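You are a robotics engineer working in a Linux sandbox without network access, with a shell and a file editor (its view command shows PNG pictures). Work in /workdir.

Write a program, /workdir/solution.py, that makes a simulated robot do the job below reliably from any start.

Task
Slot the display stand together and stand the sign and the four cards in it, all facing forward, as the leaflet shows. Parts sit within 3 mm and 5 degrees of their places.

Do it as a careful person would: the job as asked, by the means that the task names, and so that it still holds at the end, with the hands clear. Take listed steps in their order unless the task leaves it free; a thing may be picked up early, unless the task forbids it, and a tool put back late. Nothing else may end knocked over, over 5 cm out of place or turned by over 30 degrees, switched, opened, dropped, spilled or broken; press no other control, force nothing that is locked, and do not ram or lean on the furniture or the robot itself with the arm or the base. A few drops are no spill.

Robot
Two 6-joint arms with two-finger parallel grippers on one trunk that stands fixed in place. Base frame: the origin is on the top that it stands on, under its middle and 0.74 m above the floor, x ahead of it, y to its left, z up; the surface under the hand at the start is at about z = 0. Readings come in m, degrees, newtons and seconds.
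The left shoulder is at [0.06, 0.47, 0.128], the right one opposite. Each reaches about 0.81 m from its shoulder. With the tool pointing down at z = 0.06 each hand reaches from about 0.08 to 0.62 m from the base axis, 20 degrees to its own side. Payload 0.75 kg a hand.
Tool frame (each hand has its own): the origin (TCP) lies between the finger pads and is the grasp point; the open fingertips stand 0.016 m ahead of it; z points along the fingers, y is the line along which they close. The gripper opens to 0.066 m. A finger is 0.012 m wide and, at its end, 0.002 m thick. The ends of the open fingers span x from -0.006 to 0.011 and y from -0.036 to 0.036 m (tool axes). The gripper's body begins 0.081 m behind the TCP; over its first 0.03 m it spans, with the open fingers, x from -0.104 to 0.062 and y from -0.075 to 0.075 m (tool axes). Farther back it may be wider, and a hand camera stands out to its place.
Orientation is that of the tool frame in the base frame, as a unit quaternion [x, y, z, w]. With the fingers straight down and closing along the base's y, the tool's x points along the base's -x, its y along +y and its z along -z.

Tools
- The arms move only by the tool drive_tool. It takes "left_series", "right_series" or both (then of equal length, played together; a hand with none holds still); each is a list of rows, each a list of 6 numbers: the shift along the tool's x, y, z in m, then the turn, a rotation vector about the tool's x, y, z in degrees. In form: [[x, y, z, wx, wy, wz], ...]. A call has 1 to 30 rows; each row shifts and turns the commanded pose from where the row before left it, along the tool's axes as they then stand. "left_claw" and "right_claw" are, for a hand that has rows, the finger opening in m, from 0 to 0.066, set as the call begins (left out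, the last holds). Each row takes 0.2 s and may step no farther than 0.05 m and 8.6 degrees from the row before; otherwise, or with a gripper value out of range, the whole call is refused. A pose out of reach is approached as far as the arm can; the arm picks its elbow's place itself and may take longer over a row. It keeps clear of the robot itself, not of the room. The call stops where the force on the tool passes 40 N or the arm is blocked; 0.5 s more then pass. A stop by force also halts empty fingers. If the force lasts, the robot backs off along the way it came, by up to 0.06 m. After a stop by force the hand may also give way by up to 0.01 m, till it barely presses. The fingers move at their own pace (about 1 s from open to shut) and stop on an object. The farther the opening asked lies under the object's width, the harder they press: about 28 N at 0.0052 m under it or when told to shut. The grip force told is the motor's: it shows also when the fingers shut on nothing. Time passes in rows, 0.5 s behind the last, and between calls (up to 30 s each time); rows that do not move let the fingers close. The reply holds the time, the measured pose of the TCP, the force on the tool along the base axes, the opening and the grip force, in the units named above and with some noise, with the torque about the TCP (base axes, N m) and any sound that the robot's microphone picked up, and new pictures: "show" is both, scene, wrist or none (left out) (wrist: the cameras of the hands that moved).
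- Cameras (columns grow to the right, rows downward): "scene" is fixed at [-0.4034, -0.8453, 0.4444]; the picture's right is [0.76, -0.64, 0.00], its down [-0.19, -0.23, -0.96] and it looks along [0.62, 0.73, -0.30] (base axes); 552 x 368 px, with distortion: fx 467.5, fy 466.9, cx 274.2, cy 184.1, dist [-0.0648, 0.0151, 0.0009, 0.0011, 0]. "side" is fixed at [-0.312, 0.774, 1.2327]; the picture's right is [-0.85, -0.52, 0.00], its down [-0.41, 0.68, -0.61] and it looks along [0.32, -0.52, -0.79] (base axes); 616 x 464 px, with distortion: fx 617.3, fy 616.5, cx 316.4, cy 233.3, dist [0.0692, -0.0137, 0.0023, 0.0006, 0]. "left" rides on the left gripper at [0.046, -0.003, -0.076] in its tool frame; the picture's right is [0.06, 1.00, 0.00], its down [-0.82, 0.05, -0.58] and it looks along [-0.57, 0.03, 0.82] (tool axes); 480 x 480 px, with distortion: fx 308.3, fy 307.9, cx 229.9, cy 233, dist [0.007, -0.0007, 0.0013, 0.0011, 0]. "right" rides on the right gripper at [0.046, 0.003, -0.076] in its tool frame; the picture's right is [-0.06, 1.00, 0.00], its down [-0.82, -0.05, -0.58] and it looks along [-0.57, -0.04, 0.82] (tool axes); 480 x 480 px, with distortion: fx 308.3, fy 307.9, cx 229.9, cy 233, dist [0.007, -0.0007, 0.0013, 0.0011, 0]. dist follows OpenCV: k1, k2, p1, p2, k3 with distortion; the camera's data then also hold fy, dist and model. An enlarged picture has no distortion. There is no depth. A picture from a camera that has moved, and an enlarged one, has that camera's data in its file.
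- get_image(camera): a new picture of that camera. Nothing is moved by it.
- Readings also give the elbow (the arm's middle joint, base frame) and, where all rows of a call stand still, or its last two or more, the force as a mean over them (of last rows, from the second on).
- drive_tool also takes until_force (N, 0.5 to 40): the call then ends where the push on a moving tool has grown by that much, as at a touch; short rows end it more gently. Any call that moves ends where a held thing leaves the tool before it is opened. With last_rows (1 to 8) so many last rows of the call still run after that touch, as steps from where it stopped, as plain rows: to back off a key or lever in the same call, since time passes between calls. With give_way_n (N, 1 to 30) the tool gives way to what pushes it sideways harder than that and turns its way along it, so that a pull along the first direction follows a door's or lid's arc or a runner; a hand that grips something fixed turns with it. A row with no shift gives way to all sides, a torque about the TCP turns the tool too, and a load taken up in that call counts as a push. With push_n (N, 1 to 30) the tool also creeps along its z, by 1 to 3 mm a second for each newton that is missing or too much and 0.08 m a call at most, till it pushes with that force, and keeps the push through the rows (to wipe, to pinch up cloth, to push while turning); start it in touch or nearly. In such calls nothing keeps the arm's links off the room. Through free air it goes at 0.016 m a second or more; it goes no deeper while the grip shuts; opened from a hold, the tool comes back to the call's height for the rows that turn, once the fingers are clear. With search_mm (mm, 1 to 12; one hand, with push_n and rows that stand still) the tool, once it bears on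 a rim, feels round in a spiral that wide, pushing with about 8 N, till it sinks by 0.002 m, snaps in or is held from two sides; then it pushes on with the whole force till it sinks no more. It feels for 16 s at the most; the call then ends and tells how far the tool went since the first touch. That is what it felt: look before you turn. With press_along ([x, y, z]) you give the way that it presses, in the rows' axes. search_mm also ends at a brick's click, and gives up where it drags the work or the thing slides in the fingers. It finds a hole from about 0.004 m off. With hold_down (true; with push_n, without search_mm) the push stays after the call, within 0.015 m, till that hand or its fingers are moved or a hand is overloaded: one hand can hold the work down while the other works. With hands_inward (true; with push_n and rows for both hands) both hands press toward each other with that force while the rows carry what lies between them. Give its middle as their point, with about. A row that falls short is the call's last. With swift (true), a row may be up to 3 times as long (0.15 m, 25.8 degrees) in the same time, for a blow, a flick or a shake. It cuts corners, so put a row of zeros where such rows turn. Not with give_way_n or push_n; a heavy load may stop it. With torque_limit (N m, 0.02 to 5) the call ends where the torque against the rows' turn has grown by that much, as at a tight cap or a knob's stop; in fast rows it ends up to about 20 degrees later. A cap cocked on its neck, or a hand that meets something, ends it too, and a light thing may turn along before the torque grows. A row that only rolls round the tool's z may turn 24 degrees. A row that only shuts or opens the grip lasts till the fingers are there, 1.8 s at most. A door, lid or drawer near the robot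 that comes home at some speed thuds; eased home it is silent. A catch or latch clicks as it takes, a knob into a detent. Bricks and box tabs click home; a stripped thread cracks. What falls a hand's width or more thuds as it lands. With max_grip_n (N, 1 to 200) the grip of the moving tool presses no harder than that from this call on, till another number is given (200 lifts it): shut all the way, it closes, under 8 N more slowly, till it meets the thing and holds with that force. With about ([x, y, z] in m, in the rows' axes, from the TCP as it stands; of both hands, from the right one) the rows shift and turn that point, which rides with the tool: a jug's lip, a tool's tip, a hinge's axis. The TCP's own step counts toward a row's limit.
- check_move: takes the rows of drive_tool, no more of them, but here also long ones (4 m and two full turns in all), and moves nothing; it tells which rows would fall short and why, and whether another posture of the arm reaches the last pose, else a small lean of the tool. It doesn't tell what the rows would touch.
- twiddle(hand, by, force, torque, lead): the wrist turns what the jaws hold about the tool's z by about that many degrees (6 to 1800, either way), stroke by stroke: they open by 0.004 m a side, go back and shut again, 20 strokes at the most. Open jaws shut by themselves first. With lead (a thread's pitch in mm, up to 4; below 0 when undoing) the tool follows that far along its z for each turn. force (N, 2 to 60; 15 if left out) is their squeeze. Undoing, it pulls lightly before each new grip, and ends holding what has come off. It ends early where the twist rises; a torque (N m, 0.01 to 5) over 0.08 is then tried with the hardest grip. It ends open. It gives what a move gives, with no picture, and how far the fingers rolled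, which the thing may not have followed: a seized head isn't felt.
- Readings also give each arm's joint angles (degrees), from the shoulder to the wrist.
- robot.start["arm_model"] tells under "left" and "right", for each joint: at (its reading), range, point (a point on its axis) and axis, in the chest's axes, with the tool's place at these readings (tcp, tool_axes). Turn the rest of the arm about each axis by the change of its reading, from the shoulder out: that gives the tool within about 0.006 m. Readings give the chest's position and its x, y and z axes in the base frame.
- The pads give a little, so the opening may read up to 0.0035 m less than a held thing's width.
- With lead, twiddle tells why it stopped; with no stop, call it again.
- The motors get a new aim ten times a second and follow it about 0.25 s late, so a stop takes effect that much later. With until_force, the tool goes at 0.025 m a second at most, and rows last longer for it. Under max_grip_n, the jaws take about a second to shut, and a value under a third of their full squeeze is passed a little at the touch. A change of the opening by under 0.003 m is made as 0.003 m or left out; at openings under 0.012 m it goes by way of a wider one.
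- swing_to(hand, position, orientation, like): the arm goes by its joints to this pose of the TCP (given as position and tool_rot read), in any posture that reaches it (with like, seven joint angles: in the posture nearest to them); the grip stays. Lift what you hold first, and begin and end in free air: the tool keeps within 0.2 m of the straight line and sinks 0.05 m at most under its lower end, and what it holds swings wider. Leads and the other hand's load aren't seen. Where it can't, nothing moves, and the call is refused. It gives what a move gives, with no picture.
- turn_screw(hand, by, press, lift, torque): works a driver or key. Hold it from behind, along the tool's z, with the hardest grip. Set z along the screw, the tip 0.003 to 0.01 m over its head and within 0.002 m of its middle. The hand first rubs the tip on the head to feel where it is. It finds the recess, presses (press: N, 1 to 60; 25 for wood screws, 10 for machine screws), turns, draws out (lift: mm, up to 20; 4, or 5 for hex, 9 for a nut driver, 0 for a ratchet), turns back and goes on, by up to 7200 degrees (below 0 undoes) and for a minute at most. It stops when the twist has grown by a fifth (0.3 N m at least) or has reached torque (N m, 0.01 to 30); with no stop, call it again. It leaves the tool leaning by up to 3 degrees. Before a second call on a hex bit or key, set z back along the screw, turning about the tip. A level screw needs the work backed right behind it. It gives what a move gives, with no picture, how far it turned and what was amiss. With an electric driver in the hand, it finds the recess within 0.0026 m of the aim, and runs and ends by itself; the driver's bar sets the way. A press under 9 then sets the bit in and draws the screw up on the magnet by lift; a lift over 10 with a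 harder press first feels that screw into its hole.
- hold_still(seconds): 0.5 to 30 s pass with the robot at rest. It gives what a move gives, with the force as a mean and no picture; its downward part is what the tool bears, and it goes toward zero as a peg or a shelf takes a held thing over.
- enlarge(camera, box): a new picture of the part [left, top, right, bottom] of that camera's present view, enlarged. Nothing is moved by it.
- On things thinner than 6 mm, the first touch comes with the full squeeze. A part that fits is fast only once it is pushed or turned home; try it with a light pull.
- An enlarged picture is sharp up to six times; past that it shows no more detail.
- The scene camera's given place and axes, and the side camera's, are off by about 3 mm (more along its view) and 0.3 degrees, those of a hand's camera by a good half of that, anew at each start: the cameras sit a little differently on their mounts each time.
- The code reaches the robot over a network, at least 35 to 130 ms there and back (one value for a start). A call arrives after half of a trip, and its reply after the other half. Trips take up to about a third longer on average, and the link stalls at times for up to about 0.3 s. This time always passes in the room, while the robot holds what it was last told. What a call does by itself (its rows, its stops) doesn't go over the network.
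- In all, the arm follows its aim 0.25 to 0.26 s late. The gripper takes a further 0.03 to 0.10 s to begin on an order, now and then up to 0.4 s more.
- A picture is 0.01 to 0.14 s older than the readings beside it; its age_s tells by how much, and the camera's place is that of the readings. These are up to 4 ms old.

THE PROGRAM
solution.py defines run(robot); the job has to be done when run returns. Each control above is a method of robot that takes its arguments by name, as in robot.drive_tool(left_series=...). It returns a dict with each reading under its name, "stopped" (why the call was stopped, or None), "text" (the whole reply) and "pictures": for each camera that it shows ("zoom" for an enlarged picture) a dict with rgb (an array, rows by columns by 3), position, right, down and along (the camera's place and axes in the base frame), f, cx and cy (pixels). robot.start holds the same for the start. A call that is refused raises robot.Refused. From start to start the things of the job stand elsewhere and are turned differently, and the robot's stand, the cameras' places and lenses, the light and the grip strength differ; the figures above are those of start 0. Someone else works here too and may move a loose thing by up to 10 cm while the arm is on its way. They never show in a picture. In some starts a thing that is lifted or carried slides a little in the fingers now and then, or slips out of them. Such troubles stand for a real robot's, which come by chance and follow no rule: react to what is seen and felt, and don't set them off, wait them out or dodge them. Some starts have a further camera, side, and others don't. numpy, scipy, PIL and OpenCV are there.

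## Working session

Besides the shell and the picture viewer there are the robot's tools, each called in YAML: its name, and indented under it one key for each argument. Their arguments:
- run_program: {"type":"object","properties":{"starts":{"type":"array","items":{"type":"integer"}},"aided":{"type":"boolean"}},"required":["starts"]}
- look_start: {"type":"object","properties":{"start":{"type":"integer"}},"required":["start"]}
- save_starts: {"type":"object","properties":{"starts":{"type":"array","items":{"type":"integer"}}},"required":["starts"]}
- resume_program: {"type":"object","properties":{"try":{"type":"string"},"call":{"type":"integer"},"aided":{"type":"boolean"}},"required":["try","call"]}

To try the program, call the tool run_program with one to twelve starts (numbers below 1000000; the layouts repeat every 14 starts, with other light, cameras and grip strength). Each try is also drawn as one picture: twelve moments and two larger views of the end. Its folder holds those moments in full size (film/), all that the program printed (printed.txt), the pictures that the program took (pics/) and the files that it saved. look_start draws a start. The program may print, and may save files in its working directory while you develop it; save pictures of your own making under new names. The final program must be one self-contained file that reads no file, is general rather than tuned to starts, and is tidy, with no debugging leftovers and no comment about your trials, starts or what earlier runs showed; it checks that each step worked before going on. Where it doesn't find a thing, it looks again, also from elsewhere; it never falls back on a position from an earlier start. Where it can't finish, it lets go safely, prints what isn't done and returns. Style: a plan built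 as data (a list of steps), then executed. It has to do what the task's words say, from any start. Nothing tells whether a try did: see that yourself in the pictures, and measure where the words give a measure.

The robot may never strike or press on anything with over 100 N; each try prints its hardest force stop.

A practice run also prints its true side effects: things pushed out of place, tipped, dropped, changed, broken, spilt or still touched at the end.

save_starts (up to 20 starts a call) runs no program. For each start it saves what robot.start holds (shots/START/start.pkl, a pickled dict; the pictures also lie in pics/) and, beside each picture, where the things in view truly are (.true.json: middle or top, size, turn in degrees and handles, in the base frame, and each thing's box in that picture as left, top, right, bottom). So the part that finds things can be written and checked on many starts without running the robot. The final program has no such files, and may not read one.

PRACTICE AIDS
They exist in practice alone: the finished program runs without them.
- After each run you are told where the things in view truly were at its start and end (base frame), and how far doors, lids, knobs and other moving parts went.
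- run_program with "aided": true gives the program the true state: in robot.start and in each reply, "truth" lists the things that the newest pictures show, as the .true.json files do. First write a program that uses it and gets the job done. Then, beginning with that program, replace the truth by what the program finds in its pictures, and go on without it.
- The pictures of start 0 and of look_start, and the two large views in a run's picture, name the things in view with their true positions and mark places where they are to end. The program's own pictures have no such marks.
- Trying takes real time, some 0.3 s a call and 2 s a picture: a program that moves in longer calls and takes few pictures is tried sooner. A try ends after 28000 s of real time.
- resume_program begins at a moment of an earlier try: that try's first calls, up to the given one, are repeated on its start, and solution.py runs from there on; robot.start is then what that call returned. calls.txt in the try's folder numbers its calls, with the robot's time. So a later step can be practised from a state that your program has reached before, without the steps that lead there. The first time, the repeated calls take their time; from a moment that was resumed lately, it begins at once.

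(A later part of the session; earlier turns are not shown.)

```bash
cd /workdir; cat src/a_geom.py src/b_parts.py
```

```text
"""Slots the display stand together and stands the sign and the four cards in it.

PLAN lists the steps: which part goes onto which seat. The left hand builds the stand and the right hand fills it.
The arms' readings are too coarse for these fits, so the parts' edges are fitted to the pictures of the hands'
cameras, which tells where the parts are and also how far the readings are off. While one hand inserts a part, the
other one watches. Each step is checked and, if need be, tried again; last, leaning plates are tipped upright.
"""

import copy
from contextlib import suppress
from dataclasses import dataclass
from functools import lru_cache
from itertools import permutations, product

import cv2
import numpy as np
from scipy.spatial.transform import Rotation

MM = 0.001
DEG = np.pi / 180


# ---------------------------------------------------------------- poses

def rigid(shift=(0, 0, 0), turn=(0, 0, 0)):
    """Pose from a shift (m) and a rotation vector (rad)."""
    pose = np.eye(4)
    pose[:3, :3] = cv2.Rodrigues(np.array(turn, float))[0]
    pose[:3, 3] = shift
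    return pose


def inverse(pose):
    back = np.eye(4)
    back[:3, :3] = pose[:3, :3].T
    back[:3, 3] = -pose[:3, :3].T @ pose[:3, 3]
    return back


def twist(pose):
    """Shift and rotation vector of a pose, as six numbers."""
    return np.r_[pose[:3, 3], Rotation.from_matrix(pose[:3, :3]).as_rotvec()]


def moved(pose, step):
    """The pose after a step (shift and turn) along its own axes."""
    return pose @ rigid(step[:3], step[3:])


def apply(pose, points):
    """Points given in a pose's axes, in the axes that the pose is given in."""
    return np.asarray(points, float) @ pose[:3, :3].T + pose[:3, 3]


def transfer(pose):
    """The matrix that turns a step along the pose's axes into one along the axes that it is given in."""
    turn = pose[:3, :3]
    return np.block([[turn, np.cross(pose[:3, 3], turn.T).T], [np.zeros((3, 3)), turn]])


def between(start, goal, share):
    """The pose that lies this share of the way from one to another."""
    return moved(start, twist(inverse(start) @ goal) * share)


def distance(start, goal):
    """The length of the way between two poses; a turn of 1 degree counts as 4 mm."""
    step = twist(inverse(start) @ goal)
    return max(np.linalg.norm(step[:3]), np.linalg.norm(step[3:]) * 0.004 / DEG)


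def crossings(boxes, starts, rays):
    """After how many of its lengths each ray enters and leaves each box."""
    cuts = (boxes[:, :, None, :] - starts) / np.where(np.abs(rays) < 1e-9, 1e-9, rays)
    return cuts.min(axis=1).max(axis=2), cuts.max(axis=1).min(axis=2)


def raised(pose, height):
    return rigid((0, 0, height)) @ pose


def flat(x, y, z=0.0, yaw=0.0):
    """A pose that is turned about z alone."""
    return rigid((x, y, z), (0, 0, yaw))


def spread(x, y, z, rx, ry, rz):
    """Standard deviations of a pose, given in mm and degrees."""
    return np.array([x * MM, y * MM, z * MM, rx * DEG, ry * DEG, rz * DEG])


class Frame:
    """A pose that rides on another one, and perhaps has a shape."""

    gain = np.eye(6)

    def __init__(self, parent, local, shape=None, name=""):
        self.parent, self.local, self.shape, self.name = parent, local, shape, name

    @property
    def pose(self):
        return self.local if self.parent is None else self.parent.pose @ self.local

    def rides_on(self, other):
        return self is other or (self.parent is not None and self.parent.rides_on(other))

    def attach(self, parent):
        pose = self.pose
        self.parent = parent
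        self.local = pose if parent is None else inverse(parent.pose) @ pose

    def state(self):
        return self.local

    def shift(self, origin, step):
        """Takes the state that lies a step (six numbers) from an earlier one."""
        self.local = moved(origin, step)


class Belief:
    """How well the frames are known: one covariance over the steps of all of them."""

    def __init__(self):
        self.frames, self.cover = [], np.zeros((0, 0))

    def span(self, frames):
        return np.concatenate([6 * self.frames.index(frame) + np.arange(6) for frame in frames])

    def reset(self, frame, sigma, pivot=None):
        """Forgets what was known of the frame; it now has this spread."""
        if frame not in self.frames:
            self.frames.append(frame)
            self.cover = np.pad(self.cover, (0, 6))
        span = self.span([frame])
        self.cover[span] = self.cover[:, span] = 0
        self.blur(frame, sigma, pivot)
        return frame

    def blur(self, frame, sigma, pivot=None):
        """Adds a spread along the axes of the pivot, or else along the frame's own."""
        link = np.eye(6) if pivot is None else transfer(inverse(frame.pose) @ pivot.pose)
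        span = self.span([frame])
        self.cover[np.ix_(span, span)] += link * sigma ** 2 @ link.T

    def blurred(self, frame, sigma, pivot=None):
        other = copy.copy(self)
        other.cover = self.cover.copy()
        other.blur(frame, sigma, pivot)
        return other

    def root(self, frames):
        """The square root of these frames' covariance."""
        span = self.span(frames)
        return np.linalg.cholesky(self.cover[np.ix_(span, span)])

    def adopt(self, fit):
        """Takes over what a fit found, for its own frames and for those linked with them."""
        self.cover = fit.belief.cover
        gain = np.linalg.solve(fit.root, self.cover[self.span(fit.frames)]).T
        for frame, step in zip(self.frames, (gain @ fit.state).reshape(-1, 6)):
            frame.shift(frame.state(), step)
        self.cover -= gain @ (np.eye(len(fit.state)) - fit.cover) @ gain.T
        self.cover = (self.cover + self.cover.T) / 2


# ---------------------------------------------------------------- shapes

class Shape:
    """Points along a body's edges, and boxes inside it that hide what lies behind. Built in mm."""

    def __init__(self):
        self.rows, self.boxes = [], []

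    def edge(self, a, b, face, other, hollow=False, grazing=0.005):
        """An edge between two faces. It shows if one of them (in a hollow, each) faces the eye by over `grazing`."""
        a, b = np.array(a, float), np.array(b, float)
        length = np.linalg.norm(b - a)
        count = int(np.ceil(length / 1.0)) | 1
        number = self.rows[-1][-1] + 1 if self.rows else 0
        for t in (np.arange(count) + 0.5) / count:
            self.rows.append([*(a + t * (b - a)) * MM, *(b - a) / length, *face, *other,
                              min(t, 1 - t) * length * MM, length / count * MM, hollow, grazing, number])

    def prism(self, outline, half, axis):
        """An anticlockwise outline (across, up), drawn out along the x (0) or y (1) axis."""
        def lift(point, depth):
            return (depth, point[0], point[1]) if axis == 0 else (point[0], depth, point[1])
        outline = np.array(outline, float)
        runs = np.roll(outline, -1, axis=0) - outline
        normals = runs[:, ::-1] * [1, -1] / np.linalg.norm(runs, axis=1)[:, None]
        for i, corner in enumerate(outline):
            for side in (-1, 1):
                self.edge(lift(corner, side * half), lift(corner + runs[i], side * half),
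                          lift(normals[i], 0), lift((0, 0), side))
            self.edge(lift(corner, -half), lift(corner, half), lift(normals[i], 0),
                      lift(normals[i - 1], 0), normals[i - 1] @ runs[i] > 0)

    def slot(self, y, half_x, half_y, top):
        """A bevelled slot in a top face; the half sizes are those of its mouth."""
        bevel, depth, up = 1.2, 1.8, (0, 0, 1)
        corners = np.array([(-1, -1), (1, -1), (1, 1), (-1, 1), (-1, -1)], float)
        for a, b in zip(corners, corners[1:]):
            slope = np.r_[-(a + b) / 2 * depth, bevel] / np.hypot(depth, bevel)
            for inset, z, face, grazing in ((0, top, up, 0.15), (bevel, top - depth, slope, 0.02)):
                size = np.array([half_x, half_y]) - inset
                self.edge((*(a * size + (0, y)), z), (*(b * size + (0, y)), z), face, up, True, grazing)

    def box(self, low, high):
        self.boxes.append((np.array(low) * MM, np.array(high) * MM))

    def done(self):
        """Turns what was drawn into arrays; the hull's points stand for the body when a hand has to pass it."""
        rows = np.array(self.rows, float).reshape(-1, 17)
        self.points, self.runs, self.face, self.other = (rows[:, i:i + 3] for i in (0, 3, 6, 9))
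        self.room, self.pitch, self.hollow, self.grazing = rows[:, 12:16].T
        self.number = rows[:, 16].astype(int)
        self.boxes = np.array(self.boxes, float).reshape(-1, 2, 3)
        self.hull = self.points[::4]
        for low, high in self.boxes:
            lines = [np.linspace(a, b, int((b - a) / 0.005) + 2) for a, b in zip(low[:2], high)]
            self.hull = np.r_[self.hull, np.stack(np.meshgrid(*lines, high[2]), -1).reshape(-1, 3)]
        return self


def notched(left, right, top, cuts):
    """An anticlockwise outline whose lower edge steps to other heights: each cut is (from, to, height)."""
    steps = [corner for a, b, z in cuts for corner in ((a, 0), (a, z), (b, z), (b, 0))]
    return [(left, 0), *steps, (right, 0), (right, top), (left, top)]


def plinth_shape():
    """A board with a slot for each cheek. Its origin lies under its middle."""
    shape = Shape()
    shape.prism(notched(-100, 100, 20, []), 70, 0)
    for y in (-60, 60):
        shape.slot(y, 46.65, 4.45, 20)
    shape.box((-69.5, -99.5, 0), (69.5, 99.5, 17.5))
    return shape.done()


def cheek_shape():
    """A plate with a tab below and three seats between horns. Its origin lies where the tab begins."""
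    end, tab, tab_depth, chamfer = 66, 45, 11.5, 1.5
    pitch, half_seat, first_seat, rise, horn_height = 44, 13, 12, 30, 8

    def horn(back, front, z):
        return [(back, z - chamfer), (back - chamfer, z), (front + chamfer, z), (front, z - chamfer)]

    shape = Shape()
    half = [(tab - chamfer, -tab_depth), (tab, chamfer - tab_depth), (tab, 0), (end, 0)]
    outline = [(-x, z) for x, z in half[::-1]] + half
    outline += horn(end, pitch + half_seat, first_seat + 2 * rise + horn_height)
    for level in (2, 1, 0):
        x, z = (level - 1) * pitch, first_seat + level * rise
        front = max(x - pitch + half_seat, -end)
        outline += [(x + half_seat, z), (x - half_seat, z), *horn(x - half_seat, front, z + horn_height)]
        shape.box((x - half_seat, -2.8, 0.2), (end - 0.3, 2.8, z - 0.3))
        shape.box((front + 0.3, -2.8, 0.2), (x - half_seat - 0.3, 2.8, z + horn_height - chamfer))
    shape.prism(outline, 3, 1)
    shape.box((0.3 - tab, -2.8, chamfer - tab_depth), (tab - 0.3, 2.8, 1))
    return shape.done()


def ledge_shape():
    """A bar with a notch for each cheek below and a slot for each card above. Its origin lies under its middle."""
    shape = Shape()
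    shape.prism(notched(-90, 90, 21.9, [(y - 3.4, y + 3.4, 4.8) for y in (-60, 60)]), 12.55, 0)
    for y in (-41, 41):
        shape.slot(y, 2.45, 38.85, 21.9)
    shape.box((-12, -89.5, 4.5), (12, 89.5, 19.5))
    return shape.done()


def sign_shape():
    """A plate with two tabs below. Its origin lies between their lower edges."""
    half, height, tab = 84.85, 121.5, 12.5
    shape = Shape()
    outline = notched(-half, half, height - tab, [(-78, -4, -tab), (4, 78, -tab)])
    shape.prism(np.add(outline, (0, tab)), 0.85, 0)
    shape.box((-0.7, 0.3 - half, tab), (0.7, half - 0.3, height - 0.3))
    shape.box((-0.7, -77.7, 0.3), (0.7, 77.7, tab))
    return shape.done()


def card_shape():
    """A plain plate. Its origin is the middle of its lower edge."""
    half, height = 36.85, 104.8
    shape = Shape()
    shape.prism(notched(-half, half, height, []), 0.95, 0)
    shape.box((-0.7, 0.3 - half, 0.3), (0.7, half - 0.3, height - 0.3))
    return shape.done()


def block_shape(*boxes):
    """A thing that only hides others and stands in the way."""
    shape = Shape()
    for low, high in boxes:
        shape.box(low, high)
    return shape.done()


def finger_shape():
    """A tapering finger, with a margin; its pad lies in the plane y = 0."""
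    return block_shape(*(((-7 - 0.28 * back, -1, 18 - back), (8 + 0.28 * back, 4 + 0.33 * back, 28 - back))
                         for back in range(10, 101, 10)))


def jaws_shape():
    """The outline of the wide open fingers, as their hand's camera sees it."""
    shape = Shape()
    lines = [((-1, 33, 16), (-8.65, 33, -29)), ((-1, 33, 16), (8, 33, 16)), ((9.15, 34.6, 15), (19.7, 48.45, -30))]
    for line, side in product(lines, (-1, 1)):
        shape.edge(*np.multiply(line, (1, side, 1)), (0, 0, -1), (0, 0, -1))
    return shape.done()
```

```bash
cd /workdir; cat src/c_vision.py
```

```text
# ---------------------------------------------------------------- fitting shapes to pictures

EDGE_CONTRAST = 0.025
CHANCE_MATCH = 0.4


class Shot:
    """One picture without distortion, and the frame of the camera that took it."""

    def __init__(self, picture, camera):
        self.camera, self.f = camera, picture["f"]
        self.centre = np.array([picture["cx"], picture["cy"]])
        self.size = np.array(picture["rgb"].shape[1::-1])
        self.smooth = cv2.GaussianBlur(picture["rgb"].astype(np.float32), (0, 0), 0.8)

    def pixels(self, points):
        """Where points, given in the camera's frame, lie in the picture."""
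        return points[..., :2] / np.maximum(points[..., 2:], 1e-3) * self.f + self.centre

    def project(self, points):
        return self.pixels(apply(inverse(self.camera.pose), points))

    def inside(self, pixels, border=0):
        return np.all((pixels >= border) & (pixels <= self.size - 1 - border), axis=-1)

    def colours(self, pixels):
        grid = np.float32(pixels).reshape(len(pixels), -1, 2)
        found = cv2.remap(self.smooth, grid, None, cv2.INTER_LINEAR, borderMode=cv2.BORDER_REPLICATE)
        return found.reshape(*pixels.shape[:-1], 3)

    def without(self, bodies):
        """The same shot with these bodies blurred away."""
        mask = np.zeros(self.smooth.shape[:2], np.float32)
        for body in bodies:
            points = apply(inverse(self.camera.pose) @ body.pose, body.shape.points)
            if np.any(points[:, 2] > 0.02):
                cv2.fillConvexPoly(mask, cv2.convexHull(np.int32(self.pixels(points[points[:, 2] > 0.02]))), 1)
        mask = cv2.GaussianBlur(cv2.dilate(mask, np.ones((11, 11), np.uint8)), (0, 0), 2)[:, :, None]
        other = copy.copy(self)
        other.smooth = self.smooth * (1 - mask) + cv2.GaussianBlur(self.smooth, (0, 0), 15) * mask
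        return other


def hidden(eye, points, bodies):
    """Which of the points one of the bodies hides from the eye."""
    covered = np.zeros(len(points), bool)
    for body in bodies:
        back = inverse(body.pose)
        start = apply(back, eye)
        enter, leave = crossings(body.shape.boxes, start, apply(back, points) - start)
        covered |= np.any((0 < enter) & (enter < np.minimum(leave, 1)), axis=0)
    return covered


def visible_edges(shot, body, scene, spacing, anywhere=False):
    """Evenly spaced points on those edges of the body that the picture should show."""
    shape = body.shape
    to_camera = inverse(shot.camera.pose) @ body.pose
    points = apply(to_camera, shape.points)
    runs = shape.runs @ to_camera[:3, :3].T
    pixels = shot.pixels(points)
    depth = np.maximum(points[:, 2:], 1e-3)
    flow = (runs[:, :2] - points[:, :2] * runs[:, 2:] / depth) * shot.f / depth
    scale = np.linalg.norm(flow, axis=1) + 1e-9
    sight = inverse(to_camera)[:3, 3] - shape.points
    sight /= np.linalg.norm(sight, axis=1)[:, None]
    facing = np.stack([np.sum(sight * shape.face, 1), np.sum(sight * shape.other, 1)])
    shown = np.where(shape.hollow, facing.min(axis=0), facing.max(axis=0)) > shape.grazing
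    shown &= (points[:, 2] > 0.02) & shot.inside(pixels, -60 if anywhere else 4) & (shape.room * scale > 2.0)
    index = np.flatnonzero(shown)
    if len(index):
        bins = np.cumsum(shape.pitch[index] * scale[index]) // spacing * 1000 + shape.number[index]
        first = np.flatnonzero(np.r_[True, np.diff(bins) != 0])
        index = index[(first + np.r_[first[1:], len(index)] - 1) // 2]
        index = index[~hidden(shot.camera.pose[:3, 3], apply(body.pose, shape.points[index]), scene)]
    along = flow[index] / scale[index, None]
    return dict(index=index, points=points[index], pixels=pixels[index], along=along,
                normal=along[:, ::-1] * [1, -1],
                half=np.minimum(shape.room[index] * scale[index] - 1, spacing / 2))


def edge_candidates(shot, edges, reach, keep=4):
    """Offsets (pixels) and strengths (0 to 1) of the clearest edges across each model point."""
    radius = int(np.ceil(reach.max())) + 3
    across = np.arange(-radius, radius + 1.0)
    line = edges["pixels"][:, None] + across[None, :, None] * edges["normal"][:, None]
    side = np.linspace(-1, 1, 7)[None, :, None] * (edges["half"][:, None] * edges["along"])[:, None]
    profile = shot.colours(line[:, :, None] + side[:, None]).mean(axis=2)
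    slope = (profile[:, 3:-1] - profile[:, 1:-3]) * 0.3 + (profile[:, 4:] - profile[:, :-4]) * 0.1
    contrast = np.linalg.norm(slope, axis=2) / (profile[:, 2:-2].mean(axis=2) + 60)
    before, here, after = contrast[:, :-2], contrast[:, 1:-1], contrast[:, 2:]
    offsets = across[3:-3] + 0.5 * (before - after) / np.minimum(before - 2 * here + after, -1e-9)
    peak = (here > before) & (here >= after) & (np.abs(offsets) <= reach[:, None]) & shot.inside(line[:, 3:-3], 2)
    here = np.where(peak, here, 0)
    nearby = cv2.dilate(np.float32(here), np.ones((1, 9), np.uint8))
    strength = here ** 2 / (here ** 2 + EDGE_CONTRAST ** 2) * np.minimum(1, 3 * here / (nearby + 1e-9))
    best = np.argsort(-strength, axis=1)[:, :keep]
    strength = np.take_along_axis(strength, best, 1)
    return np.where(strength > 0, np.take_along_axis(offsets, best, 1), 1e4), strength


class Fit:
    """Moves cameras and bodies, as far as the belief allows, till the bodies' edges lie on those in the pictures.

    The unknowns are scaled so that the belief about them is a standard normal one.
    """

    def __init__(self, belief, shots, bodies, scene):
        self.belief, self.shots, self.bodies, self.scene = belief, shots, bodies, scene
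        movers = [*bodies, *(shot.camera for shot in shots)]
        self.frames = [frame for frame in belief.frames if any(mover.rides_on(frame) for mover in movers)]
        self.root = belief.root(self.frames)
        self.origin = [frame.state() for frame in self.frames]
        self.state, self.cover = np.zeros(len(self.root)), np.eye(len(self.root))
        self.support, self.seen, self.score = dict.fromkeys(bodies, 0.0), dict.fromkeys(bodies, 0), -np.inf

    def place(self, state):
        for frame, origin, step in zip(self.frames, self.origin, (self.root @ state).reshape(-1, 6)):
            frame.shift(origin, step)

    def slopes(self, camera, body, points, pull):
        """How far points of the body (in the camera's axes) move along `pull` for a unit step of each unknown."""
        columns = np.zeros((len(points), len(self.frames), 6))
        for i, frame in enumerate(self.frames):
            sign = body.rides_on(frame) - camera.rides_on(frame)
            if sign:
                back = inverse(frame.pose) @ camera.pose
                local_pull = sign * pull @ back[:3, :3].T
                columns[:, i] = np.c_[local_pull, np.cross(apply(back, points), local_pull)] @ frame.gain
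        return columns.reshape(len(points), -1) @ self.root

    def leverage(self, camera, frame):
        """The step of a frame, as the camera sees it, for a unit step of each unknown."""
        view = inverse(camera.pose) @ frame.pose
        axes = np.eye(3)
        points = apply(view, np.r_[0 * axes, axes[[1, 2, 0]]])
        rows = self.slopes(camera, frame, points, np.r_[axes, axes[[2, 0, 1]]] @ view[:3, :3].T)
        return np.r_[rows[:3], rows[3:] - rows[[2, 0, 1]]]

    def start_from(self, camera, frame, view):
        """Begins at the likeliest state in which the camera sees the frame about so."""
        for _ in range(3):
            self.place(self.state)
            lever = self.leverage(camera, frame)
            gain = lever.T @ np.linalg.inv(lever @ lever.T + np.diag(spread(0.3, 0.3, 0.3, 0.1, 0.1, 0.1) ** 2))
            self.state = gain @ (twist(inverse(frame.pose) @ camera.pose @ view) + lever @ self.state)
        gain = lever.T @ np.linalg.inv(lever @ lever.T + np.diag(spread(2.5, 2.5, 4, 1.5, 1.5, 1.5) ** 2))
        self.cover = self.cover - gain @ lever
        return self

    def measure(self, cover, spacing):
        """For each model point in view: its slopes, the edges across it, its noise, its weight and its body."""
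        found = []
        for shot in self.shots:
            for number, body in enumerate(self.bodies):
                edges = visible_edges(shot, body, self.scene, spacing)
                if len(edges["index"]) == 0:
                    continue
                points, normal = edges["points"], edges["normal"]
                pull = np.c_[normal, -np.sum(normal * points[:, :2], 1) / points[:, 2]] * shot.f / points[:, 2:]
                slopes = self.slopes(shot.camera, body, points, pull)
                noise = np.hypot(0.6, 0.12 * MM * shot.f / points[:, 2])
                doubt = np.sqrt(np.sum(slopes @ cover * slopes, 1))
                offsets, strength = edge_candidates(shot, edges, np.clip(2.5 * doubt + 3 * noise, 4, 60))
                line = body.shape.number[edges["index"]]
                share = np.bincount(line)[line] ** -0.4
                found.append((slopes, offsets, strength, noise, share, np.full(len(line), number)))
        return [np.concatenate(column) for column in zip(*found)]

    def descend(self, cover, starts, spacing):
        """Looks for edges as far off as `cover` allows, and takes the best of several descents."""
        self.place(self.state)
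        found = self.measure(cover, spacing)
        if not found:
            return
        slopes, offsets, strength, noise, share, owner = found
        unit = np.eye(len(self.state))
        steps = np.random.default_rng(0).standard_normal((starts, len(unit))) @ np.linalg.cholesky(cover).T
        steps[0] = 0
        doubt = np.sqrt(np.sum(slopes @ cover * slopes, 1))
        for slack in (0.5, 0.4, 0.3, 0.22, 0.16, 0.11, 0.07, 0.04, 0.02, 0, 0, 0):
            width = np.hypot(noise, slack * doubt)
            miss = offsets - (steps @ slopes.T)[:, :, None]
            liking = strength * np.exp(-0.25 * (miss / width[:, None]) ** 2)
            total = liking.sum(axis=2) + 1e-12
            miss = np.sum(liking * miss, axis=2) / total
            weight = total / (total + 0.3) * share / width ** 2
            normal = np.array([(slopes.T * row) @ slopes + unit for row in weight])
            gradient = (weight * miss) @ slopes - (self.state + steps)
            steps = steps + np.linalg.solve(normal, gradient[:, :, None])[:, :, 0]
        match = liking.max(axis=2)
        scores = 2 * (match - CHANCE_MATCH) @ share - 0.5 * np.sum((self.state + steps) ** 2, axis=1)
        best = int(np.argmax(scores))
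        self.state, self.cover, self.score = self.state + steps[best], np.linalg.inv(normal[best]), scores[best]
        for number, body in enumerate(self.bodies):
            mine = owner == number
            self.seen[body] = int(mine.sum())
            self.support[body] = float(match[best, mine].mean()) if mine.any() else 0.0

    def run(self, starts):
        """Fits in three ever finer rounds. The frames are left as they were."""
        first = self.cover
        self.descend(first, starts, 16)
        self.descend(9 * self.cover + 0.05 * first, max(1, starts // 3), 14)
        self.descend(4 * self.cover + 0.001 * first, 1, 12)
        self.place(self.state)
        self.poses = {body: body.pose for body in self.bodies}
        self.place(0 * self.state)
        return self


@lru_cache(maxsize=2)
def edge_maps(shot, tolerance):
    """For eight directions, how near each pixel is to an edge that runs that way."""
    image = cv2.GaussianBlur(shot.smooth, (0, 0), 0.8)
    dx, dy = (cv2.Sobel(image, -1, *order, scale=1 / 8) for order in ((1, 0), (0, 1)))
    xx, yy, xy = np.sum(dx * dx, 2), np.sum(dy * dy, 2), np.sum(dx * dy, 2)
    contrast = (xx + yy) / (image.mean(axis=2) + 60) ** 2
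    strength = contrast / (contrast + (1.3 * EDGE_CONTRAST) ** 2)
    angle = 0.5 * np.arctan2(2 * xy, xx - yy)
    disc = cv2.getStructuringElement(cv2.MORPH_ELLIPSE, (int(tolerance) | 1,) * 2)
    maps = []
    for k in range(8):
        layer = cv2.blur(np.float32(strength * np.cos(angle - k * np.pi / 8) ** 16), (3, 3))
        maps.append(cv2.GaussianBlur(cv2.dilate(layer, disc), (0, 0), tolerance / 3))
    maps = np.array(maps)
    return maps - 0.7 * maps.mean(axis=0)


def guesses(shot, bodies, frame, root, scene, keep):
    """The likeliest poses of the frame before the camera, from a random search that `root` spreads."""
    points, bins, weights = [], [], []
    for body in bodies:
        edges = visible_edges(shot, body, scene, 14, anywhere=True)
        line = body.shape.number[edges["index"]]
        points.append(apply(inverse(frame.pose) @ body.pose, body.shape.points[edges["index"]]))
        bins.append(np.arctan2(edges["normal"][:, 1], edges["normal"][:, 0]))
        weights.append(np.bincount(line)[line] ** -0.3 if len(line) else np.zeros(0))
    points, bins, weights = np.concatenate(points), np.concatenate(bins), np.concatenate(weights)
    if len(points) < 10:
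        return []
    random = np.random.default_rng(1)
    chosen = random.permutation(len(points))[:160]
    points, bins, weights = points[chosen], bins[chosen], weights[chosen]
    to_camera = inverse(shot.camera.pose) @ frame.pose

    def view(states):
        steps = states @ root.T
        turns = np.float32(to_camera[:3, :3] @ Rotation.from_rotvec(steps[:, 3:]).as_matrix())
        shifts = np.float32(apply(to_camera, steps[:, :3]))
        return shot.pixels(np.float32(points) @ turns.transpose(0, 2, 1) + shifts[:, None])

    def rate(states, maps):
        scores = []
        for part in np.array_split(states, len(states) // 4000 + 1):
            pixels = view(part)
            roll = part @ root[3:].T @ to_camera[2, :3]
            layer = np.rint((bins + roll[:, None]) * 8 / np.pi).astype(int) % 8
            u, v = np.moveaxis(np.clip(pixels + 0.5, 0, shot.size - 1).astype(int), 2, 0)
            found = np.where(shot.inside(pixels), maps[layer, v, u], 0.1)
            scores.append(found @ weights / weights.sum() - 0.002 * np.sum(part ** 2, 1))
        return np.concatenate(scores)

    def distinct(states, scores, number, gap):
        order = np.argsort(-scores)[:40 * number]
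        pixels, kept = view(states[order]), []
        for i in range(len(order)):
            if not kept or np.linalg.norm(pixels[kept] - pixels[i], axis=2).mean(axis=1).min() > gap:
                kept.append(i)
                if len(kept) == number:
                    break
        return states[order[kept]]

    coarse, fine = edge_maps(shot, 13), edge_maps(shot, 5)
    states = random.standard_normal((20000, 6)) * 1.2
    states[0] = 0
    states = distinct(states, rate(states, coarse), 40, 8)
    motion = (view(0.01 * np.eye(6)) - view(np.zeros((1, 6)))).reshape(6, -1) / 0.01
    effect, directions = np.linalg.eigh(motion @ motion.T / len(points))
    for maps, step in ((coarse, 6), (coarse, 4), (fine, 3), (fine, 2), (fine, 1.5)):
        stride = directions * np.minimum(step / np.sqrt(np.abs(effect) + 1e-9), 0.5)
        trials = states[:, None] + random.standard_normal((len(states), 50, 6)) @ stride.T
        trials[:, 0] = states
        scores = rate(trials.reshape(-1, 6), maps).reshape(len(states), -1)
        states, scores = trials[np.arange(len(states)), scores.argmax(axis=1)], scores.max(axis=1)
    return [moved(to_camera, root @ state) for state in distinct(states, scores, keep, 5)]


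def search(belief, shots, bodies, scene, frame, guide, keep=8):
    """Fits that begin at several guesses at where the frame lies in one shot, the guide."""
    camera = guide.camera
    fit = Fit(belief, shots, bodies, scene)
    lever = fit.leverage(camera, frame)
    root = np.linalg.cholesky(lever @ lever.T + 1e-12 * np.eye(6))
    views = guesses(guide, [body for body in bodies if body.rides_on(frame)], frame, root, scene, keep)
    return [Fit(belief, shots, bodies, scene).start_from(camera, frame, view).run(8) for view in views]
```

```bash
cd /workdir; cat src/d_arm.py src/e_plan.py
```

```text
# ---------------------------------------------------------------- the arms

JOINTS = [0, 1, 3, 4, 5, 6]         # those of the seven readings that belong to a real joint
SHOULDER, WRIST = [1], [3, 4, 5]    # among these six
OTHER = {"left": "right", "right": "left"}
FULL_OPENING = 0.066
PICTURE = 480                       # a hand camera's width and height in pixels


class Trouble(Exception):
    """A step did not work out."""


class Slipped(Trouble):
    """What a hand held has left it."""


def pointing_down(x, y, z, yaw=0.0, pitch=0.0):
    """A hand pose; at a yaw of 0 degrees its camera looks ahead, and a pitch below 0 raises its view."""
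    return flat(x, y, z, yaw * DEG) @ rigid(turn=(0, np.pi + pitch * DEG, 0))


def camera_pose(picture):
    pose = rigid(picture["position"])
    axes = np.array([picture["right"], picture["down"], picture["along"]]).T
    pose[:3, :3] = Rotation.from_matrix(axes).as_matrix()
    return pose


class Joints(Frame):
    """The pose that an arm's joints give. Its state is how far they truly lie from their readings."""

    def __init__(self, model, chest):
        super().__init__(None, np.eye(4))
        self.points = np.array(model["point"])[JOINTS] + chest
        self.axes = np.array(model["axis"], float)[JOINTS]
        self.axes /= np.linalg.norm(self.axes, axis=1)[:, None]
        self.zero = np.array(model["at"])[JOINTS] * DEG
        self.tool = rigid(np.add(model["tcp"], chest))
        self.tool[:3, :3] = Rotation.from_matrix(np.transpose(model["tool_axes"])).as_matrix()
        self.angles, self.errors = self.zero, np.zeros(6)

    def forward(self, angles):
        """The tool's pose, and its step along its own axes for a turn of each joint."""
        pose, points, axes = np.eye(4), [], []
        for point, axis, turn in zip(self.points, self.axes, angles - self.zero):
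            points.append(apply(pose, point))
            axes.append(pose[:3, :3] @ axis)
            pose = pose @ rigid(point, axis * turn) @ rigid(-point)
        pose = pose @ self.tool
        return pose, np.c_[np.cross(axes, pose[:3, 3] - points) @ pose[:3, :3], axes @ pose[:3, :3]].T

    def solve(self, pose, angles):
        """The angles near these that give the pose."""
        for _ in range(4):
            here, gain = self.forward(angles)
            angles = angles + np.linalg.solve(gain, twist(inverse(here) @ pose))
        return angles

    def state(self):
        return self.errors

    def shift(self, origin, step=0):
        self.errors = origin + step
        self.local, self.gain = self.forward(self.angles + self.errors)


class Arm:
    """One arm: where its hand and camera truly are, and moves that make up for the joints' friction."""

    def __init__(self, robot, side, belief):
        self.robot, self.side, self.belief = robot, side, belief
        start = robot.start
        self.joints = Joints(start["arm_model"][side], np.array(start["chest position"]))
        self.hand = Frame(self.joints, np.eye(4), block_shape(((-104, -75, -200), (62, 75, -81))))
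        self.mount = inverse(self.reading(start)) @ camera_pose(start["pictures"][side])
        self.camera = Frame(self.hand, self.mount)
        self.lens = start["pictures"][side]
        self.fingers = [Frame(self.hand, np.eye(4), finger_shape()) for _ in range(2)]
        self.jaws = Frame(self.hand, np.eye(4), jaws_shape())
        belief.reset(self.jaws, spread(0.4, 0.1, 0.4, 0.3, 0.5, 0.2))
        belief.reset(self.joints, np.array([0.8, 0.8, 0.8, 2.5, 2.5, 2.5]) * DEG)
        belief.reset(self.camera, spread(2, 2, 2, 0.2, 0.2, 0.2))
        self.last_view = None
        self.read(start)
        self.bias = np.zeros((2, 6))
        self.aim = self.joints.angles + self.lag(self.joints.angles, np.zeros(6)) / 2

    def reading(self, reply):
        pose = rigid(reply[self.side + "_position"])
        pose[:3, :3] = Rotation.from_quat(reply[self.side + "_tool_rot"]).as_matrix()
        return pose

    def stands_at(self, reading, angles):
        self.joints.angles = self.joints.solve(reading, angles)
        self.joints.shift(self.joints.errors)

    def read(self, reply):
        self.stands_at(self.reading(reply), np.array(reply[self.side + "_joint angles"])[JOINTS] * DEG)
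        self.opening = reply[self.side + "_grip_width"]
        for finger, turn in zip(self.fingers, (0, np.pi)):
            finger.local = flat(0, 0, 0, turn) @ flat(0, self.opening / 2)

    def shoot(self, points=None):
        """A picture, enlarged so that it just shows these points, or else the whole view."""
        box = [0, 0, PICTURE, PICTURE]
        if points is not None:
            seen = apply(inverse(self.camera.pose), points)
            pixels = seen[:, :2] / np.maximum(seen[:, 2:], 0.01) * self.lens["f"] + (self.lens["cx"], self.lens["cy"])
            low, high = np.clip(pixels.min(axis=0), 0, PICTURE), np.clip(pixels.max(axis=0), 0, PICTURE)
            size = int(np.clip(max(high - low) + 24, PICTURE // 5, PICTURE))
            left, top = (int(corner) for corner in np.clip((low + high - size) / 2, 0, PICTURE - size))
            box = [left, top, left + size, top + size]
        picture = self.robot.enlarge(camera=self.side, box=box)["pictures"]["zoom"]
        self.stands_at(camera_pose(picture) @ inverse(self.mount), self.joints.angles)
        self.expect_drift()
        return Shot(picture, self.camera)

    def gauge(self, shot):
        """Learns from a shot of the wide open fingers how the camera sits on the hand."""
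        fit = Fit(self.belief, [shot], [self.jaws], []).run(40)
        if fit.support[self.jaws] > 0.6:
            self.belief.adopt(fit)

    def expect_drift(self):
        """What the joints' errors leave unexplained changes as the arm moves."""
        if self.last_view is None or np.abs(self.joints.angles - self.last_view).max() > 8 * DEG:
            self.hand.local = np.eye(4)
            self.belief.reset(self.hand, spread(0.9, 0.9, 0.9, 0.22, 0.22, 0.22))
            self.belief.blur(self.joints, np.full(6, 0.04 * DEG))
        else:
            self.belief.blur(self.hand, spread(0.35, 0.35, 0.35, 0.1, 0.1, 0.1))
        self.last_view = self.joints.angles

    def lag(self, angles, way):
        """How far each joint's aim must lie from it to keep it turning this way (1 or -1)."""
        reach = np.linalg.norm(self.joints.forward(angles)[0][:2, 3] - self.joints.points[0, :2])
        middle = np.array([0, 0.45 - 4 * reach, -0.3, 0, -0.15, 0])
        band = np.array([0.1, 0.15 + 2.5 * reach, 0.25, 0.14, 0.2, 0.15])
        return (middle + way * band) * DEG + np.where(way > 0, self.bias[1], self.bias[0])

    def drive(self, **orders):
        """One call of the arm. Whatever keeps it from running through is raised as Trouble."""
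        try:
            reply = self.robot.drive_tool(**orders)
        except self.robot.Refused as refusal:
            raise Trouble(f"a move of the {self.side} arm was refused: {refusal}") from None
        self.read(reply)
        if reply["stopped"]:
            self.aim = self.joints.angles
            raise (Slipped if "left the tool" in reply["stopped"] else Trouble)(reply["stopped"])
        if "out of reach" in reply["text"]:
            self.aim = self.joints.angles + self.lag(self.joints.angles, np.zeros(6))
            raise Trouble(f"the {self.side} arm fell short of its way")

    def follow(self, path, opening=None, rest=1, learn=True):
        """Leads the joints through these angles, one set to a row. Joints that need not turn are left alone."""
        aims, last, way = [self.aim], self.joints.angles, np.zeros(6)
        for angles in path:
            turning = np.abs(angles - last) > 0.02 * DEG
            way, last = np.where(turning, np.sign(angles - last), way), np.where(turning, angles, last)
            aim = np.where(turning, angles + self.lag(angles, way), aims[-1])
            step = twist(inverse(self.joints.forward(aims[-1])[0]) @ self.joints.forward(aim)[0])
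            pieces = int(max(np.linalg.norm(step[:3]) / 0.045, np.linalg.norm(step[3:]) / (8 * DEG))) + 1
            aims.extend(np.linspace(aims[-1], aim, pieces + 1)[1:])
        poses = [self.joints.forward(aim)[0] for aim in aims]
        rows = [(twist(inverse(a) @ b) / [1, 1, 1, DEG, DEG, DEG]).tolist() for a, b in zip(poses, poses[1:])]
        rows += [[0.0] * 6] * rest
        claw = {} if opening is None else {self.side + "_claw": opening}
        for first in range(0, len(rows), 30):
            self.drive(**{self.side + "_series": rows[first:first + 30]}, **claw)
        self.aim = aims[-1]
        if learn:
            short = np.clip(last - self.joints.angles, -DEG, DEG)
            self.bias += 0.7 * short * np.array([way < 0, way > 0])

    def reachable(self, pose):
        """The pose, drawn toward the shoulder as far as the arm's length demands."""
        _, shoulder, elbow, _, wrist, _ = self.joints.points
        length = 0.995 * (np.linalg.norm(elbow - shoulder) + np.linalg.norm(wrist - elbow))
        span = apply(pose @ inverse(self.joints.tool), wrist) - shoulder
        excess = max(0, np.linalg.norm(span) - length)
        if excess > 0.04:
            raise Trouble(f"the {self.side} arm does not reach so far")
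        return rigid(-excess * span / np.linalg.norm(span)) @ pose

    def path(self, poses, pace):
        """Joint angles that lead the true hand through these poses, eased in and out."""
        poses = [self.hand.pose, *poses]
        marks = np.cumsum([0, *(distance(a, b) + 1e-9 for a, b in zip(poses, poses[1:]))])
        count = int(1.3 * marks[-1] / pace) + 1
        path, angles = [], self.joints.angles + self.joints.errors
        for t in np.arange(1, count + 1) / count:
            place = np.interp((t - 0.08 * np.sin(2 * np.pi * t)) * marks[-1], marks, range(len(poses)))
            leg = min(int(place), len(poses) - 2)
            pose = self.reachable(between(poses[leg], poses[leg + 1], place - leg))
            before, angles = angles, self.joints.solve(pose @ inverse(self.hand.local), angles)
            if np.abs(angles - before).max() > 35 * DEG:
                raise Trouble(f"the {self.side} arm cannot follow that way")
            path.append(angles - self.joints.errors)
        return path

    def move(self, goal, within=None, pace=0.035, opening=None, via=()):
        """Takes the hand to a pose and, if asked, corrects till it is so near to it."""
        self.follow(self.path([*via, goal], pace), opening, rest=2)
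        for _ in range(4):
            miss = twist(inverse(self.hand.pose) @ goal) * [1, 1, 1, 0.1, 0.1, 0.1]
            if within is None or np.linalg.norm(miss) < within:
                break
            self.follow(self.path([goal], pace))

    def course(self, frame, goal):
        """Turns of shoulder and wrist that take a frame on the hand to a goal, and the step that the wrist makes."""
        gain = transfer(inverse(frame.pose) @ self.joints.pose) @ self.joints.gain
        rows, columns = [0, 1, 2, 5], SHOULDER + WRIST
        course = np.zeros(6)
        course[columns] = np.linalg.solve(gain[np.ix_(rows, columns)], twist(inverse(frame.pose) @ goal)[rows])
        return course, gain[:, WRIST] @ course[WRIST]

    def line_up(self, frame, goal, play):
        """Turns the wrist till the shoulder alone would take the frame to the goal, within the play along x and y."""
        for _ in range(6):
            course, miss = self.course(frame, goal)
            if np.all(np.abs(miss[:2]) < play) and abs(miss[5]) < 0.25 * DEG:
                break
            course[SHOULDER] = 0
            self.follow([self.joints.angles + course])

    def lower(self, frame, goal):
        """Turns the shoulder alone, which is soft, till the frame would be at the goal's height."""
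        course, _ = self.course(frame, goal)
        course[WRIST] = 0
        self.follow(self.joints.angles + np.outer([0.4, 0.7, 1], np.maximum(course, 0)), learn=False)

    def grip(self, opening):
        self.follow([], opening, rest=3)


# ---------------------------------------------------------------- the plan

@dataclass(eq=False)
class Kind:
    """A kind of part and how it is handled. Lengths are in m."""

    shape: Shape
    side: str               # the hand that takes it
    grasps: list            # that hand's poses on the part, the best one first
    foot: float             # its lowest point, over its origin
    top: float              # its highest point
    wobble: float           # how far (degrees) it may tilt between the finger pads
    gap: float              # finger opening to take it with
    release: float          # finger opening to leave it with
    clear: float            # from this height over its seat on it touches nothing
    entry: float            # at this height over its seat it enters the tight fit
    play: tuple             # how near to the seat it has to be then, along x and y
    lean: float = 0.0       # for a plate that can lean in its slot, the lean (rad) that may stay


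CHEEK = Kind(cheek_shape(), "left", [pointing_down(0.022, 0, 0.062)],
             foot=-0.0115, top=0.080, wobble=0.6, gap=0.032, release=0.032,
             clear=0.0115, entry=0.0115, play=(0.0008, 0.0005))
LEDGE = Kind(ledge_shape(), "left",
             [pointing_down(0, y, z, -90) for z in (0.020, 0.025, 0.029) for y in (0, 0.033, -0.033)],
             foot=0, top=0.022, wobble=0.7, gap=0.042, release=0.038,
             clear=0.013, entry=0.005, play=(0.0005, 0.00025))
SIGN = Kind(sign_shape(), "right", [pointing_down(0, 0, 0.108, 90, -15)],
            foot=0, top=0.122, wobble=0.3, gap=0.026, release=0.018,
            clear=0.012, entry=0.012, play=(0.0004, 0.0007), lean=1.35 * DEG)
CARD = Kind(card_shape(), "right", [pointing_down(0, 0, 0.098, 90, -15)],
            foot=0, top=0.105, wobble=0.3, gap=0.026, release=0.016,
            clear=0.012, entry=0.012, play=(0.0004, 0.0007), lean=0.95 * DEG)


@dataclass(eq=False)
class Step:
    """Puts the named part on its seat, which is given in the host's axes."""

    name: str
    kind: Kind
    host: str
    seat: tuple


PLAN = [
    Step("right cheek", CHEEK, "plinth", (0, -0.060, 0.020)),
    Step("left cheek", CHEEK, "plinth", (0, 0.060, 0.020)),
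    Step("front ledge", LEDGE, "plinth", (-0.044, 0, 0.027)),
    Step("middle ledge", LEDGE, "plinth", (0, 0, 0.057)),
    Step("top ledge", LEDGE, "plinth", (0.044, 0, 0.087)),
    Step("sign", SIGN, "top ledge", (0, 0, 0.010)),
    Step("purple card", CARD, "middle ledge", (0, 0.041, 0.010)),
    Step("yellow card", CARD, "middle ledge", (0, -0.041, 0.010)),
    Step("green card", CARD, "front ledge", (0, 0.041, 0.010)),
    Step("pink card", CARD, "front ledge", (0, -0.041, 0.010)),
]

COLOURS = {"pink": (238, 165, 205), "purple": (120, 85, 185), "yellow": (225, 195, 65), "green": (40, 130, 105)}

# The views that the job begins with: what is looked for, by which hand and from where.
SURVEY = [
    ("plinth", "left", pointing_down(0.09, 0.03, 0.24)),
    ("plinth", "left", pointing_down(0.17, 0.13, 0.24, -90)),
    ("board", "left", pointing_down(0.0, 0.24, 0.2)),
    ("board", "left", pointing_down(0.06, 0.30, 0.2, -90)),
    ("plinth", "right", pointing_down(0.17, -0.1, 0.24, 90)),
    ("plinth", "right", pointing_down(0.09, -0.03, 0.24)),
    ("rack", "right", pointing_down(-0.02, -0.25, 0.25)),
]

# Further views, for a thing that the first one does not show.
LOOKOUTS = {
    "plinth": [("left", pointing_down(0.17, 0.20, 0.26, -90)), ("right", pointing_down(0.17, -0.20, 0.26, 90)),
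               ("left", pointing_down(0.05, 0.15, 0.28, -45)), ("right", pointing_down(0.05, -0.15, 0.28, 45))],
    "board": [("left", pointing_down(0.06, 0.33, 0.26, -90)), ("left", pointing_down(0.0, 0.24, 0.26)),
              ("left", pointing_down(0.2, 0.34, 0.26, -90))],
    "rack": [("right", pointing_down(-0.02, -0.25, 0.27)), ("right", pointing_down(0.04, -0.36, 0.27, 60))],
}
```

```bash
cd /workdir; cat src/f_world.py
```

```text
# ---------------------------------------------------------------- the table

# How far a thing may lie from where it is believed to be.
NUDGED = spread(4, 4, 0.1, 0.1, 0.1, 3)         # pushed a little on the table
MOVED = spread(50, 50, 0.1, 0.1, 0.1, 18)       # put elsewhere on it
TUMBLED = spread(45, 45, 10, 6, 4, 14)          # fallen from a hand
LEANING = spread(0.3, 0.5, 0.3, 0.2, 3, 0.2)    # leaning in its slot
TIPPED = spread(4, 1, 2, 1, 10, 1)              # leaning in or beside it
SLID = spread(3, 0.02, 7, 0.1, 4, 0.1)          # slid a little between the fingers
SKEWED = spread(15, 0.2, 8, 1, 8, 1)            # slid far between them


def rolled(angle):
    """A ledge's pose after a turn about its length."""
    return flat(0, 0, LEDGE.top / 2) @ rigid(turn=(0, angle, 0)) @ flat(0, 0, -LEDGE.top / 2)


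class World:
    """The things on the table, and what the hands' cameras tell of them.

    The places given at first only tell where the search begins: no part is used before a picture has shown it.
    """

    def __init__(self, robot):
        self.belief = Belief()
        self.arms = {side: Arm(robot, side, self.belief) for side in ("left", "right")}
        self.parts, self.found = [], set()
        self.plinth = self.add_part("plinth", None, flat(0.17, 0), plinth_shape(), spread(25, 20, 0.1, 0.05, 0.05, 9))
        board = Frame(None, flat(0.2, 0.245, 0.02), block_shape(((-72, -48, -12), (72, 48, -0.5))), "board")
        rack = Frame(None, flat(0.15, -0.255, 0.008), block_shape(((-160, -98, 0), (15, 98, 12))), "rack")
        self.groups = {"plinth": self.plinth, "board": board, "rack": rack}
        for holder in (board, rack):
            self.belief.reset(holder, spread(18, 18, 0.5, 0.1, 0.1, 6))
        for y in (-0.035, 0.035):
            self.add_part("cheek", board, flat(0, y), CHEEK.shape, spread(0.7, 0.7, 0.2, 0.7, 0.1, 0.3))
        for x in (-0.100, -0.156, -0.212):
            self.add_part("ledge", board, flat(x, 0, -0.012), LEDGE.shape, spread(2.5, 5, 0.2, 0.1, 0.1, 2))
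        self.add_part("sign", rack, flat(0, 0), SIGN.shape, spread(1, 1, 0.5, 0.1, 1.5, 0.3))
        for x, y in product((-0.0715, -0.1415), (0.053, -0.053)):
            self.add_part("card", rack, flat(x, y), CARD.shape, spread(1.5, 1, 0.5, 0.1, 2, 0.4))
        hands = [frame for arm in self.arms.values() for frame in (arm.hand, *arm.fingers)]
        trunk = Frame(None, np.eye(4), block_shape(((-35, -35, 0), (35, 35, 90))), "trunk")
        self.scene = [*self.parts, board, rack, *hands, trunk]

    def add_part(self, name, parent, local, shape, sigma):
        self.parts.append(self.belief.reset(Frame(parent, local, shape, name), sigma))
        return self.parts[-1]

    def put(self, part, parent, local, sigma, pivot=None):
        """Believes the part to be in another place from now on."""
        part.parent, part.local = parent, local
        self.belief.reset(part, sigma, pivot)

    def laden(self, arm):
        return any(part.rides_on(arm.hand) for part in self.parts)

    def obstacles(self, *apart):
        """Points all over the things that no hand holds."""
        hands = [arm.hand for arm in self.arms.values()]
        things = [body for body in self.scene if body not in apart and not any(map(body.rides_on, hands))]
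        return np.concatenate([apply(body.pose, body.shape.hull) for body in things])

    # ------------------------------------------------------------ getting about

    def headroom(self, arm, pose, margin):
        """How far the hand, with what it holds, has to be raised from a pose to pass over the things below."""
        points = self.obstacles()
        points = points[np.linalg.norm(points[:, :2] - pose[:2, 3], axis=1) < 0.2]
        lifts = [0.0]
        for body in (body for body in self.scene if body.rides_on(arm.hand)):
            there = pose @ inverse(arm.hand.pose) @ body.pose
            boxes = body.shape.boxes + np.array([[-margin], [margin]])
            enter, leave = crossings(boxes, apply(inverse(there), points), -there[2, :3])
            floor = there[2, 3] + np.min(boxes * there[2, :3], axis=1).sum(axis=1).min()
            lifts += [leave[enter < leave].max(initial=-1), -floor]
        return max(lifts)

    def travel(self, arm, goal, height=0.0):
        """Takes a hand to a pose: at this height at least, and else as low as the things on the way allow.

        A held part is given more room below, as it may slide in the fingers.
        """
        start, sag = arm.hand.pose, 0.022 if self.laden(arm) else 0.008
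        poses = [between(start, goal, share) for share in np.linspace(0, 1, int(distance(start, goal) / 0.012) + 2)]
        places = np.array([pose[:3, 3] for pose in poses])
        lifts = np.array([self.headroom(arm, raised(pose, -sag), 0.010) for pose in poses])
        gaps = np.linalg.norm(places[:, None, :2] - places[:, :2], axis=2)
        levels = np.maximum(np.max(places[:, 2] + lifts - gaps, axis=1), height)
        levels = np.minimum(np.maximum.accumulate(levels), np.maximum.accumulate(levels[::-1])[::-1])
        arm.move(goal, via=[raised(pose, level - pose[2, 3]) for pose, level in zip(poses, levels)])

    def view_from(self, arm, pose, height=0.2):
        """Takes an empty hand to a pose, and only there opens its fingers out of the camera's way."""
        self.travel(arm, pose, height)
        if arm.opening < FULL_OPENING - 0.005:
            arm.grip(FULL_OPENING)

    # ------------------------------------------------------------ looking

    def in_view(self, shots, part):
        """How many of the part's edge points the pictures should show."""
        return sum(len(visible_edges(shot, part, self.scene, 12)["index"]) for shot in shots)

    def twins(self, part):
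        """The other parts of the same shape, which it could be mistaken for."""
        return [other for other in self.found if other.shape is part.shape and other is not part]

    def best_fit(self, shots, wanted, doubts):
        """Fits the wanted parts and the steady ones around them; then again for each frame that may have moved."""
        steady = [part for part in self.found
                  if part.shape not in (SIGN.shape, CARD.shape) or not part.rides_on(self.plinth)]
        bodies = [part for part in self.parts if part in wanted or part in steady and self.in_view(shots, part) > 8]
        best = Fit(self.belief, shots, bodies, self.scene).run(24)
        bar = best.score + 5
        for frame, *doubt in doubts:
            for fit in search(self.belief.blurred(frame, *doubt), shots, bodies, self.scene, frame, shots[0]):
                apart = all(np.linalg.norm((fit.poses[part] - twin.pose)[:3, 3]) > 0.02
                            for part in wanted for twin in self.twins(part) if not twin.rides_on(frame))
                if fit.score > bar and apart:
                    best, bar = fit, fit.score
        return best

    def look(self, shots, wanted, *doubts, spare=0):
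        """Brings the belief up to date, if the pictures show the wanted parts, or all but a spare few.

        After the first part, a ledge in the stand may show more faintly: its neighbours vouch for its place.
        """
        if not wanted:
            return False
        fit = self.best_fit(shots, wanted, doubts)
        faint = [part for part in wanted[1:] if part.shape is LEDGE.shape and part.parent is self.plinth]
        shown = [part for part in wanted
                 if fit.support[part] >= (0.33 if part in faint else 0.42) and fit.seen[part] >= 12]
        if len(shown) < len(wanted) - spare:
            return False
        self.belief.adopt(fit)
        self.found.update(shown)
        return True

    def hunt(self, shots, ledge, near):
        """Tries a ledge near a pose on each face and in all directions; by the stand also on it or propped on it."""
        x, y = near[:2, 3]
        points = self.obstacles(ledge)
        floor = points[np.linalg.norm(points[:, :2] - (x, y), axis=1) < 0.06, 2].max(initial=0)
        levels = [(0.01, 0)] + [(0.03, -20), (0.06, -20), (0.06, 0), (0.09, 0)] * int(floor > 0.035)
        lays = [flat(x, y, z, yaw * DEG) @ rigid(turn=(slope * DEG, 0, 0))
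                for (z, slope), yaw in product(levels, range(-75, 90, 30)) if z < 0.02 or abs(yaw) < 50]
        twins = self.twins(ledge)
        guide, fits = shots[0].without(twins), []
        for lay, roll in product([near, *lays], range(0, 360, 90)):
            self.put(ledge, None, lay @ rolled(roll * DEG), TUMBLED, Frame(None, flat(*lay[:3, 3])))
            fits += search(self.belief, shots, [ledge, *twins], self.scene, ledge, guide, keep=3)
        best = max(fits, key=lambda fit: fit.score, default=None)
        self.put(ledge, None, best.poses[ledge] if best else near, spread(3, 3, 3, 1.5, 1.5, 1.5))

    def find(self, thing, *views):
        """Looks for a part or a group of parts, from these views and then from others, till one shows it."""
        parent, local, near = thing.parent, thing.local, thing.pose
        nearest = min(self.groups.values(), key=lambda group: abs(group.pose[1, 3] - near[1, 3]))
        for side, view in (*views, *LOOKOUTS[nearest.name]):
            arm = self.arms[side]
            if self.laden(arm):
                continue
            try:
                self.view_from(arm, view)
            except Trouble:
                continue
            shots = [arm.shoot()]
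            arm.gauge(shots[0])
            if thing.shape is LEDGE.shape:
                around = near[:3, 3] * (1, 1, 0.5) + np.r_[np.eye(3), -np.eye(3)] * (0.12, 0.15, 0.05)
                shots.append(self.arms[OTHER[side]].shoot(around))
                self.hunt(shots, thing, near)
            wanted = [part for part in self.parts
                      if part is thing or part.rides_on(thing) and self.in_view(shots, part) > 20]
            doubts = [(group, MOVED) for group in self.groups.values() if thing.rides_on(group)]
            if thing.shape in (CHEEK.shape, SIGN.shape, CARD.shape):
                doubts.append((thing, TIPPED))
            if self.look(shots, wanted, (thing, NUDGED)) or self.look(shots, wanted, *doubts, spare=len(wanted) // 3):
                return shots
            thing.parent, thing.local = parent, local
        raise Trouble(f"the {thing.name} was not found")

    def survey(self):
        """Finds all parts from several sides, which also tells how the arms' readings are off."""
        for name, *view in SURVEY:
            shots = self.find(self.groups[name], view)
        self.name_cards(shots[0])

    def name_cards(self, shot):
        """Tells the cards apart by their colours."""
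        cards = [part for part in self.parts if part.name == "card"]
        grid = np.array([(-1.5, y, z) for y in range(-30, 31, 6) for z in range(20, 100, 6)]) * MM
        tints = []
        for card in cards:
            points = apply(card.pose, grid)
            pixels = shot.project(points)
            shown = shot.inside(pixels) & ~hidden(shot.camera.pose[:3, 3], points, self.scene)
            tint = np.median(shot.colours(pixels[shown]), axis=0)
            tints.append(tint / tint.sum())
        names = min(permutations(COLOURS), key=lambda names: sum(
            np.linalg.norm(tint - np.divide(COLOURS[name], sum(COLOURS[name]))) for tint, name in zip(tints, names)))
        for card, name in zip(cards, names):
            card.name = name + " card"
```

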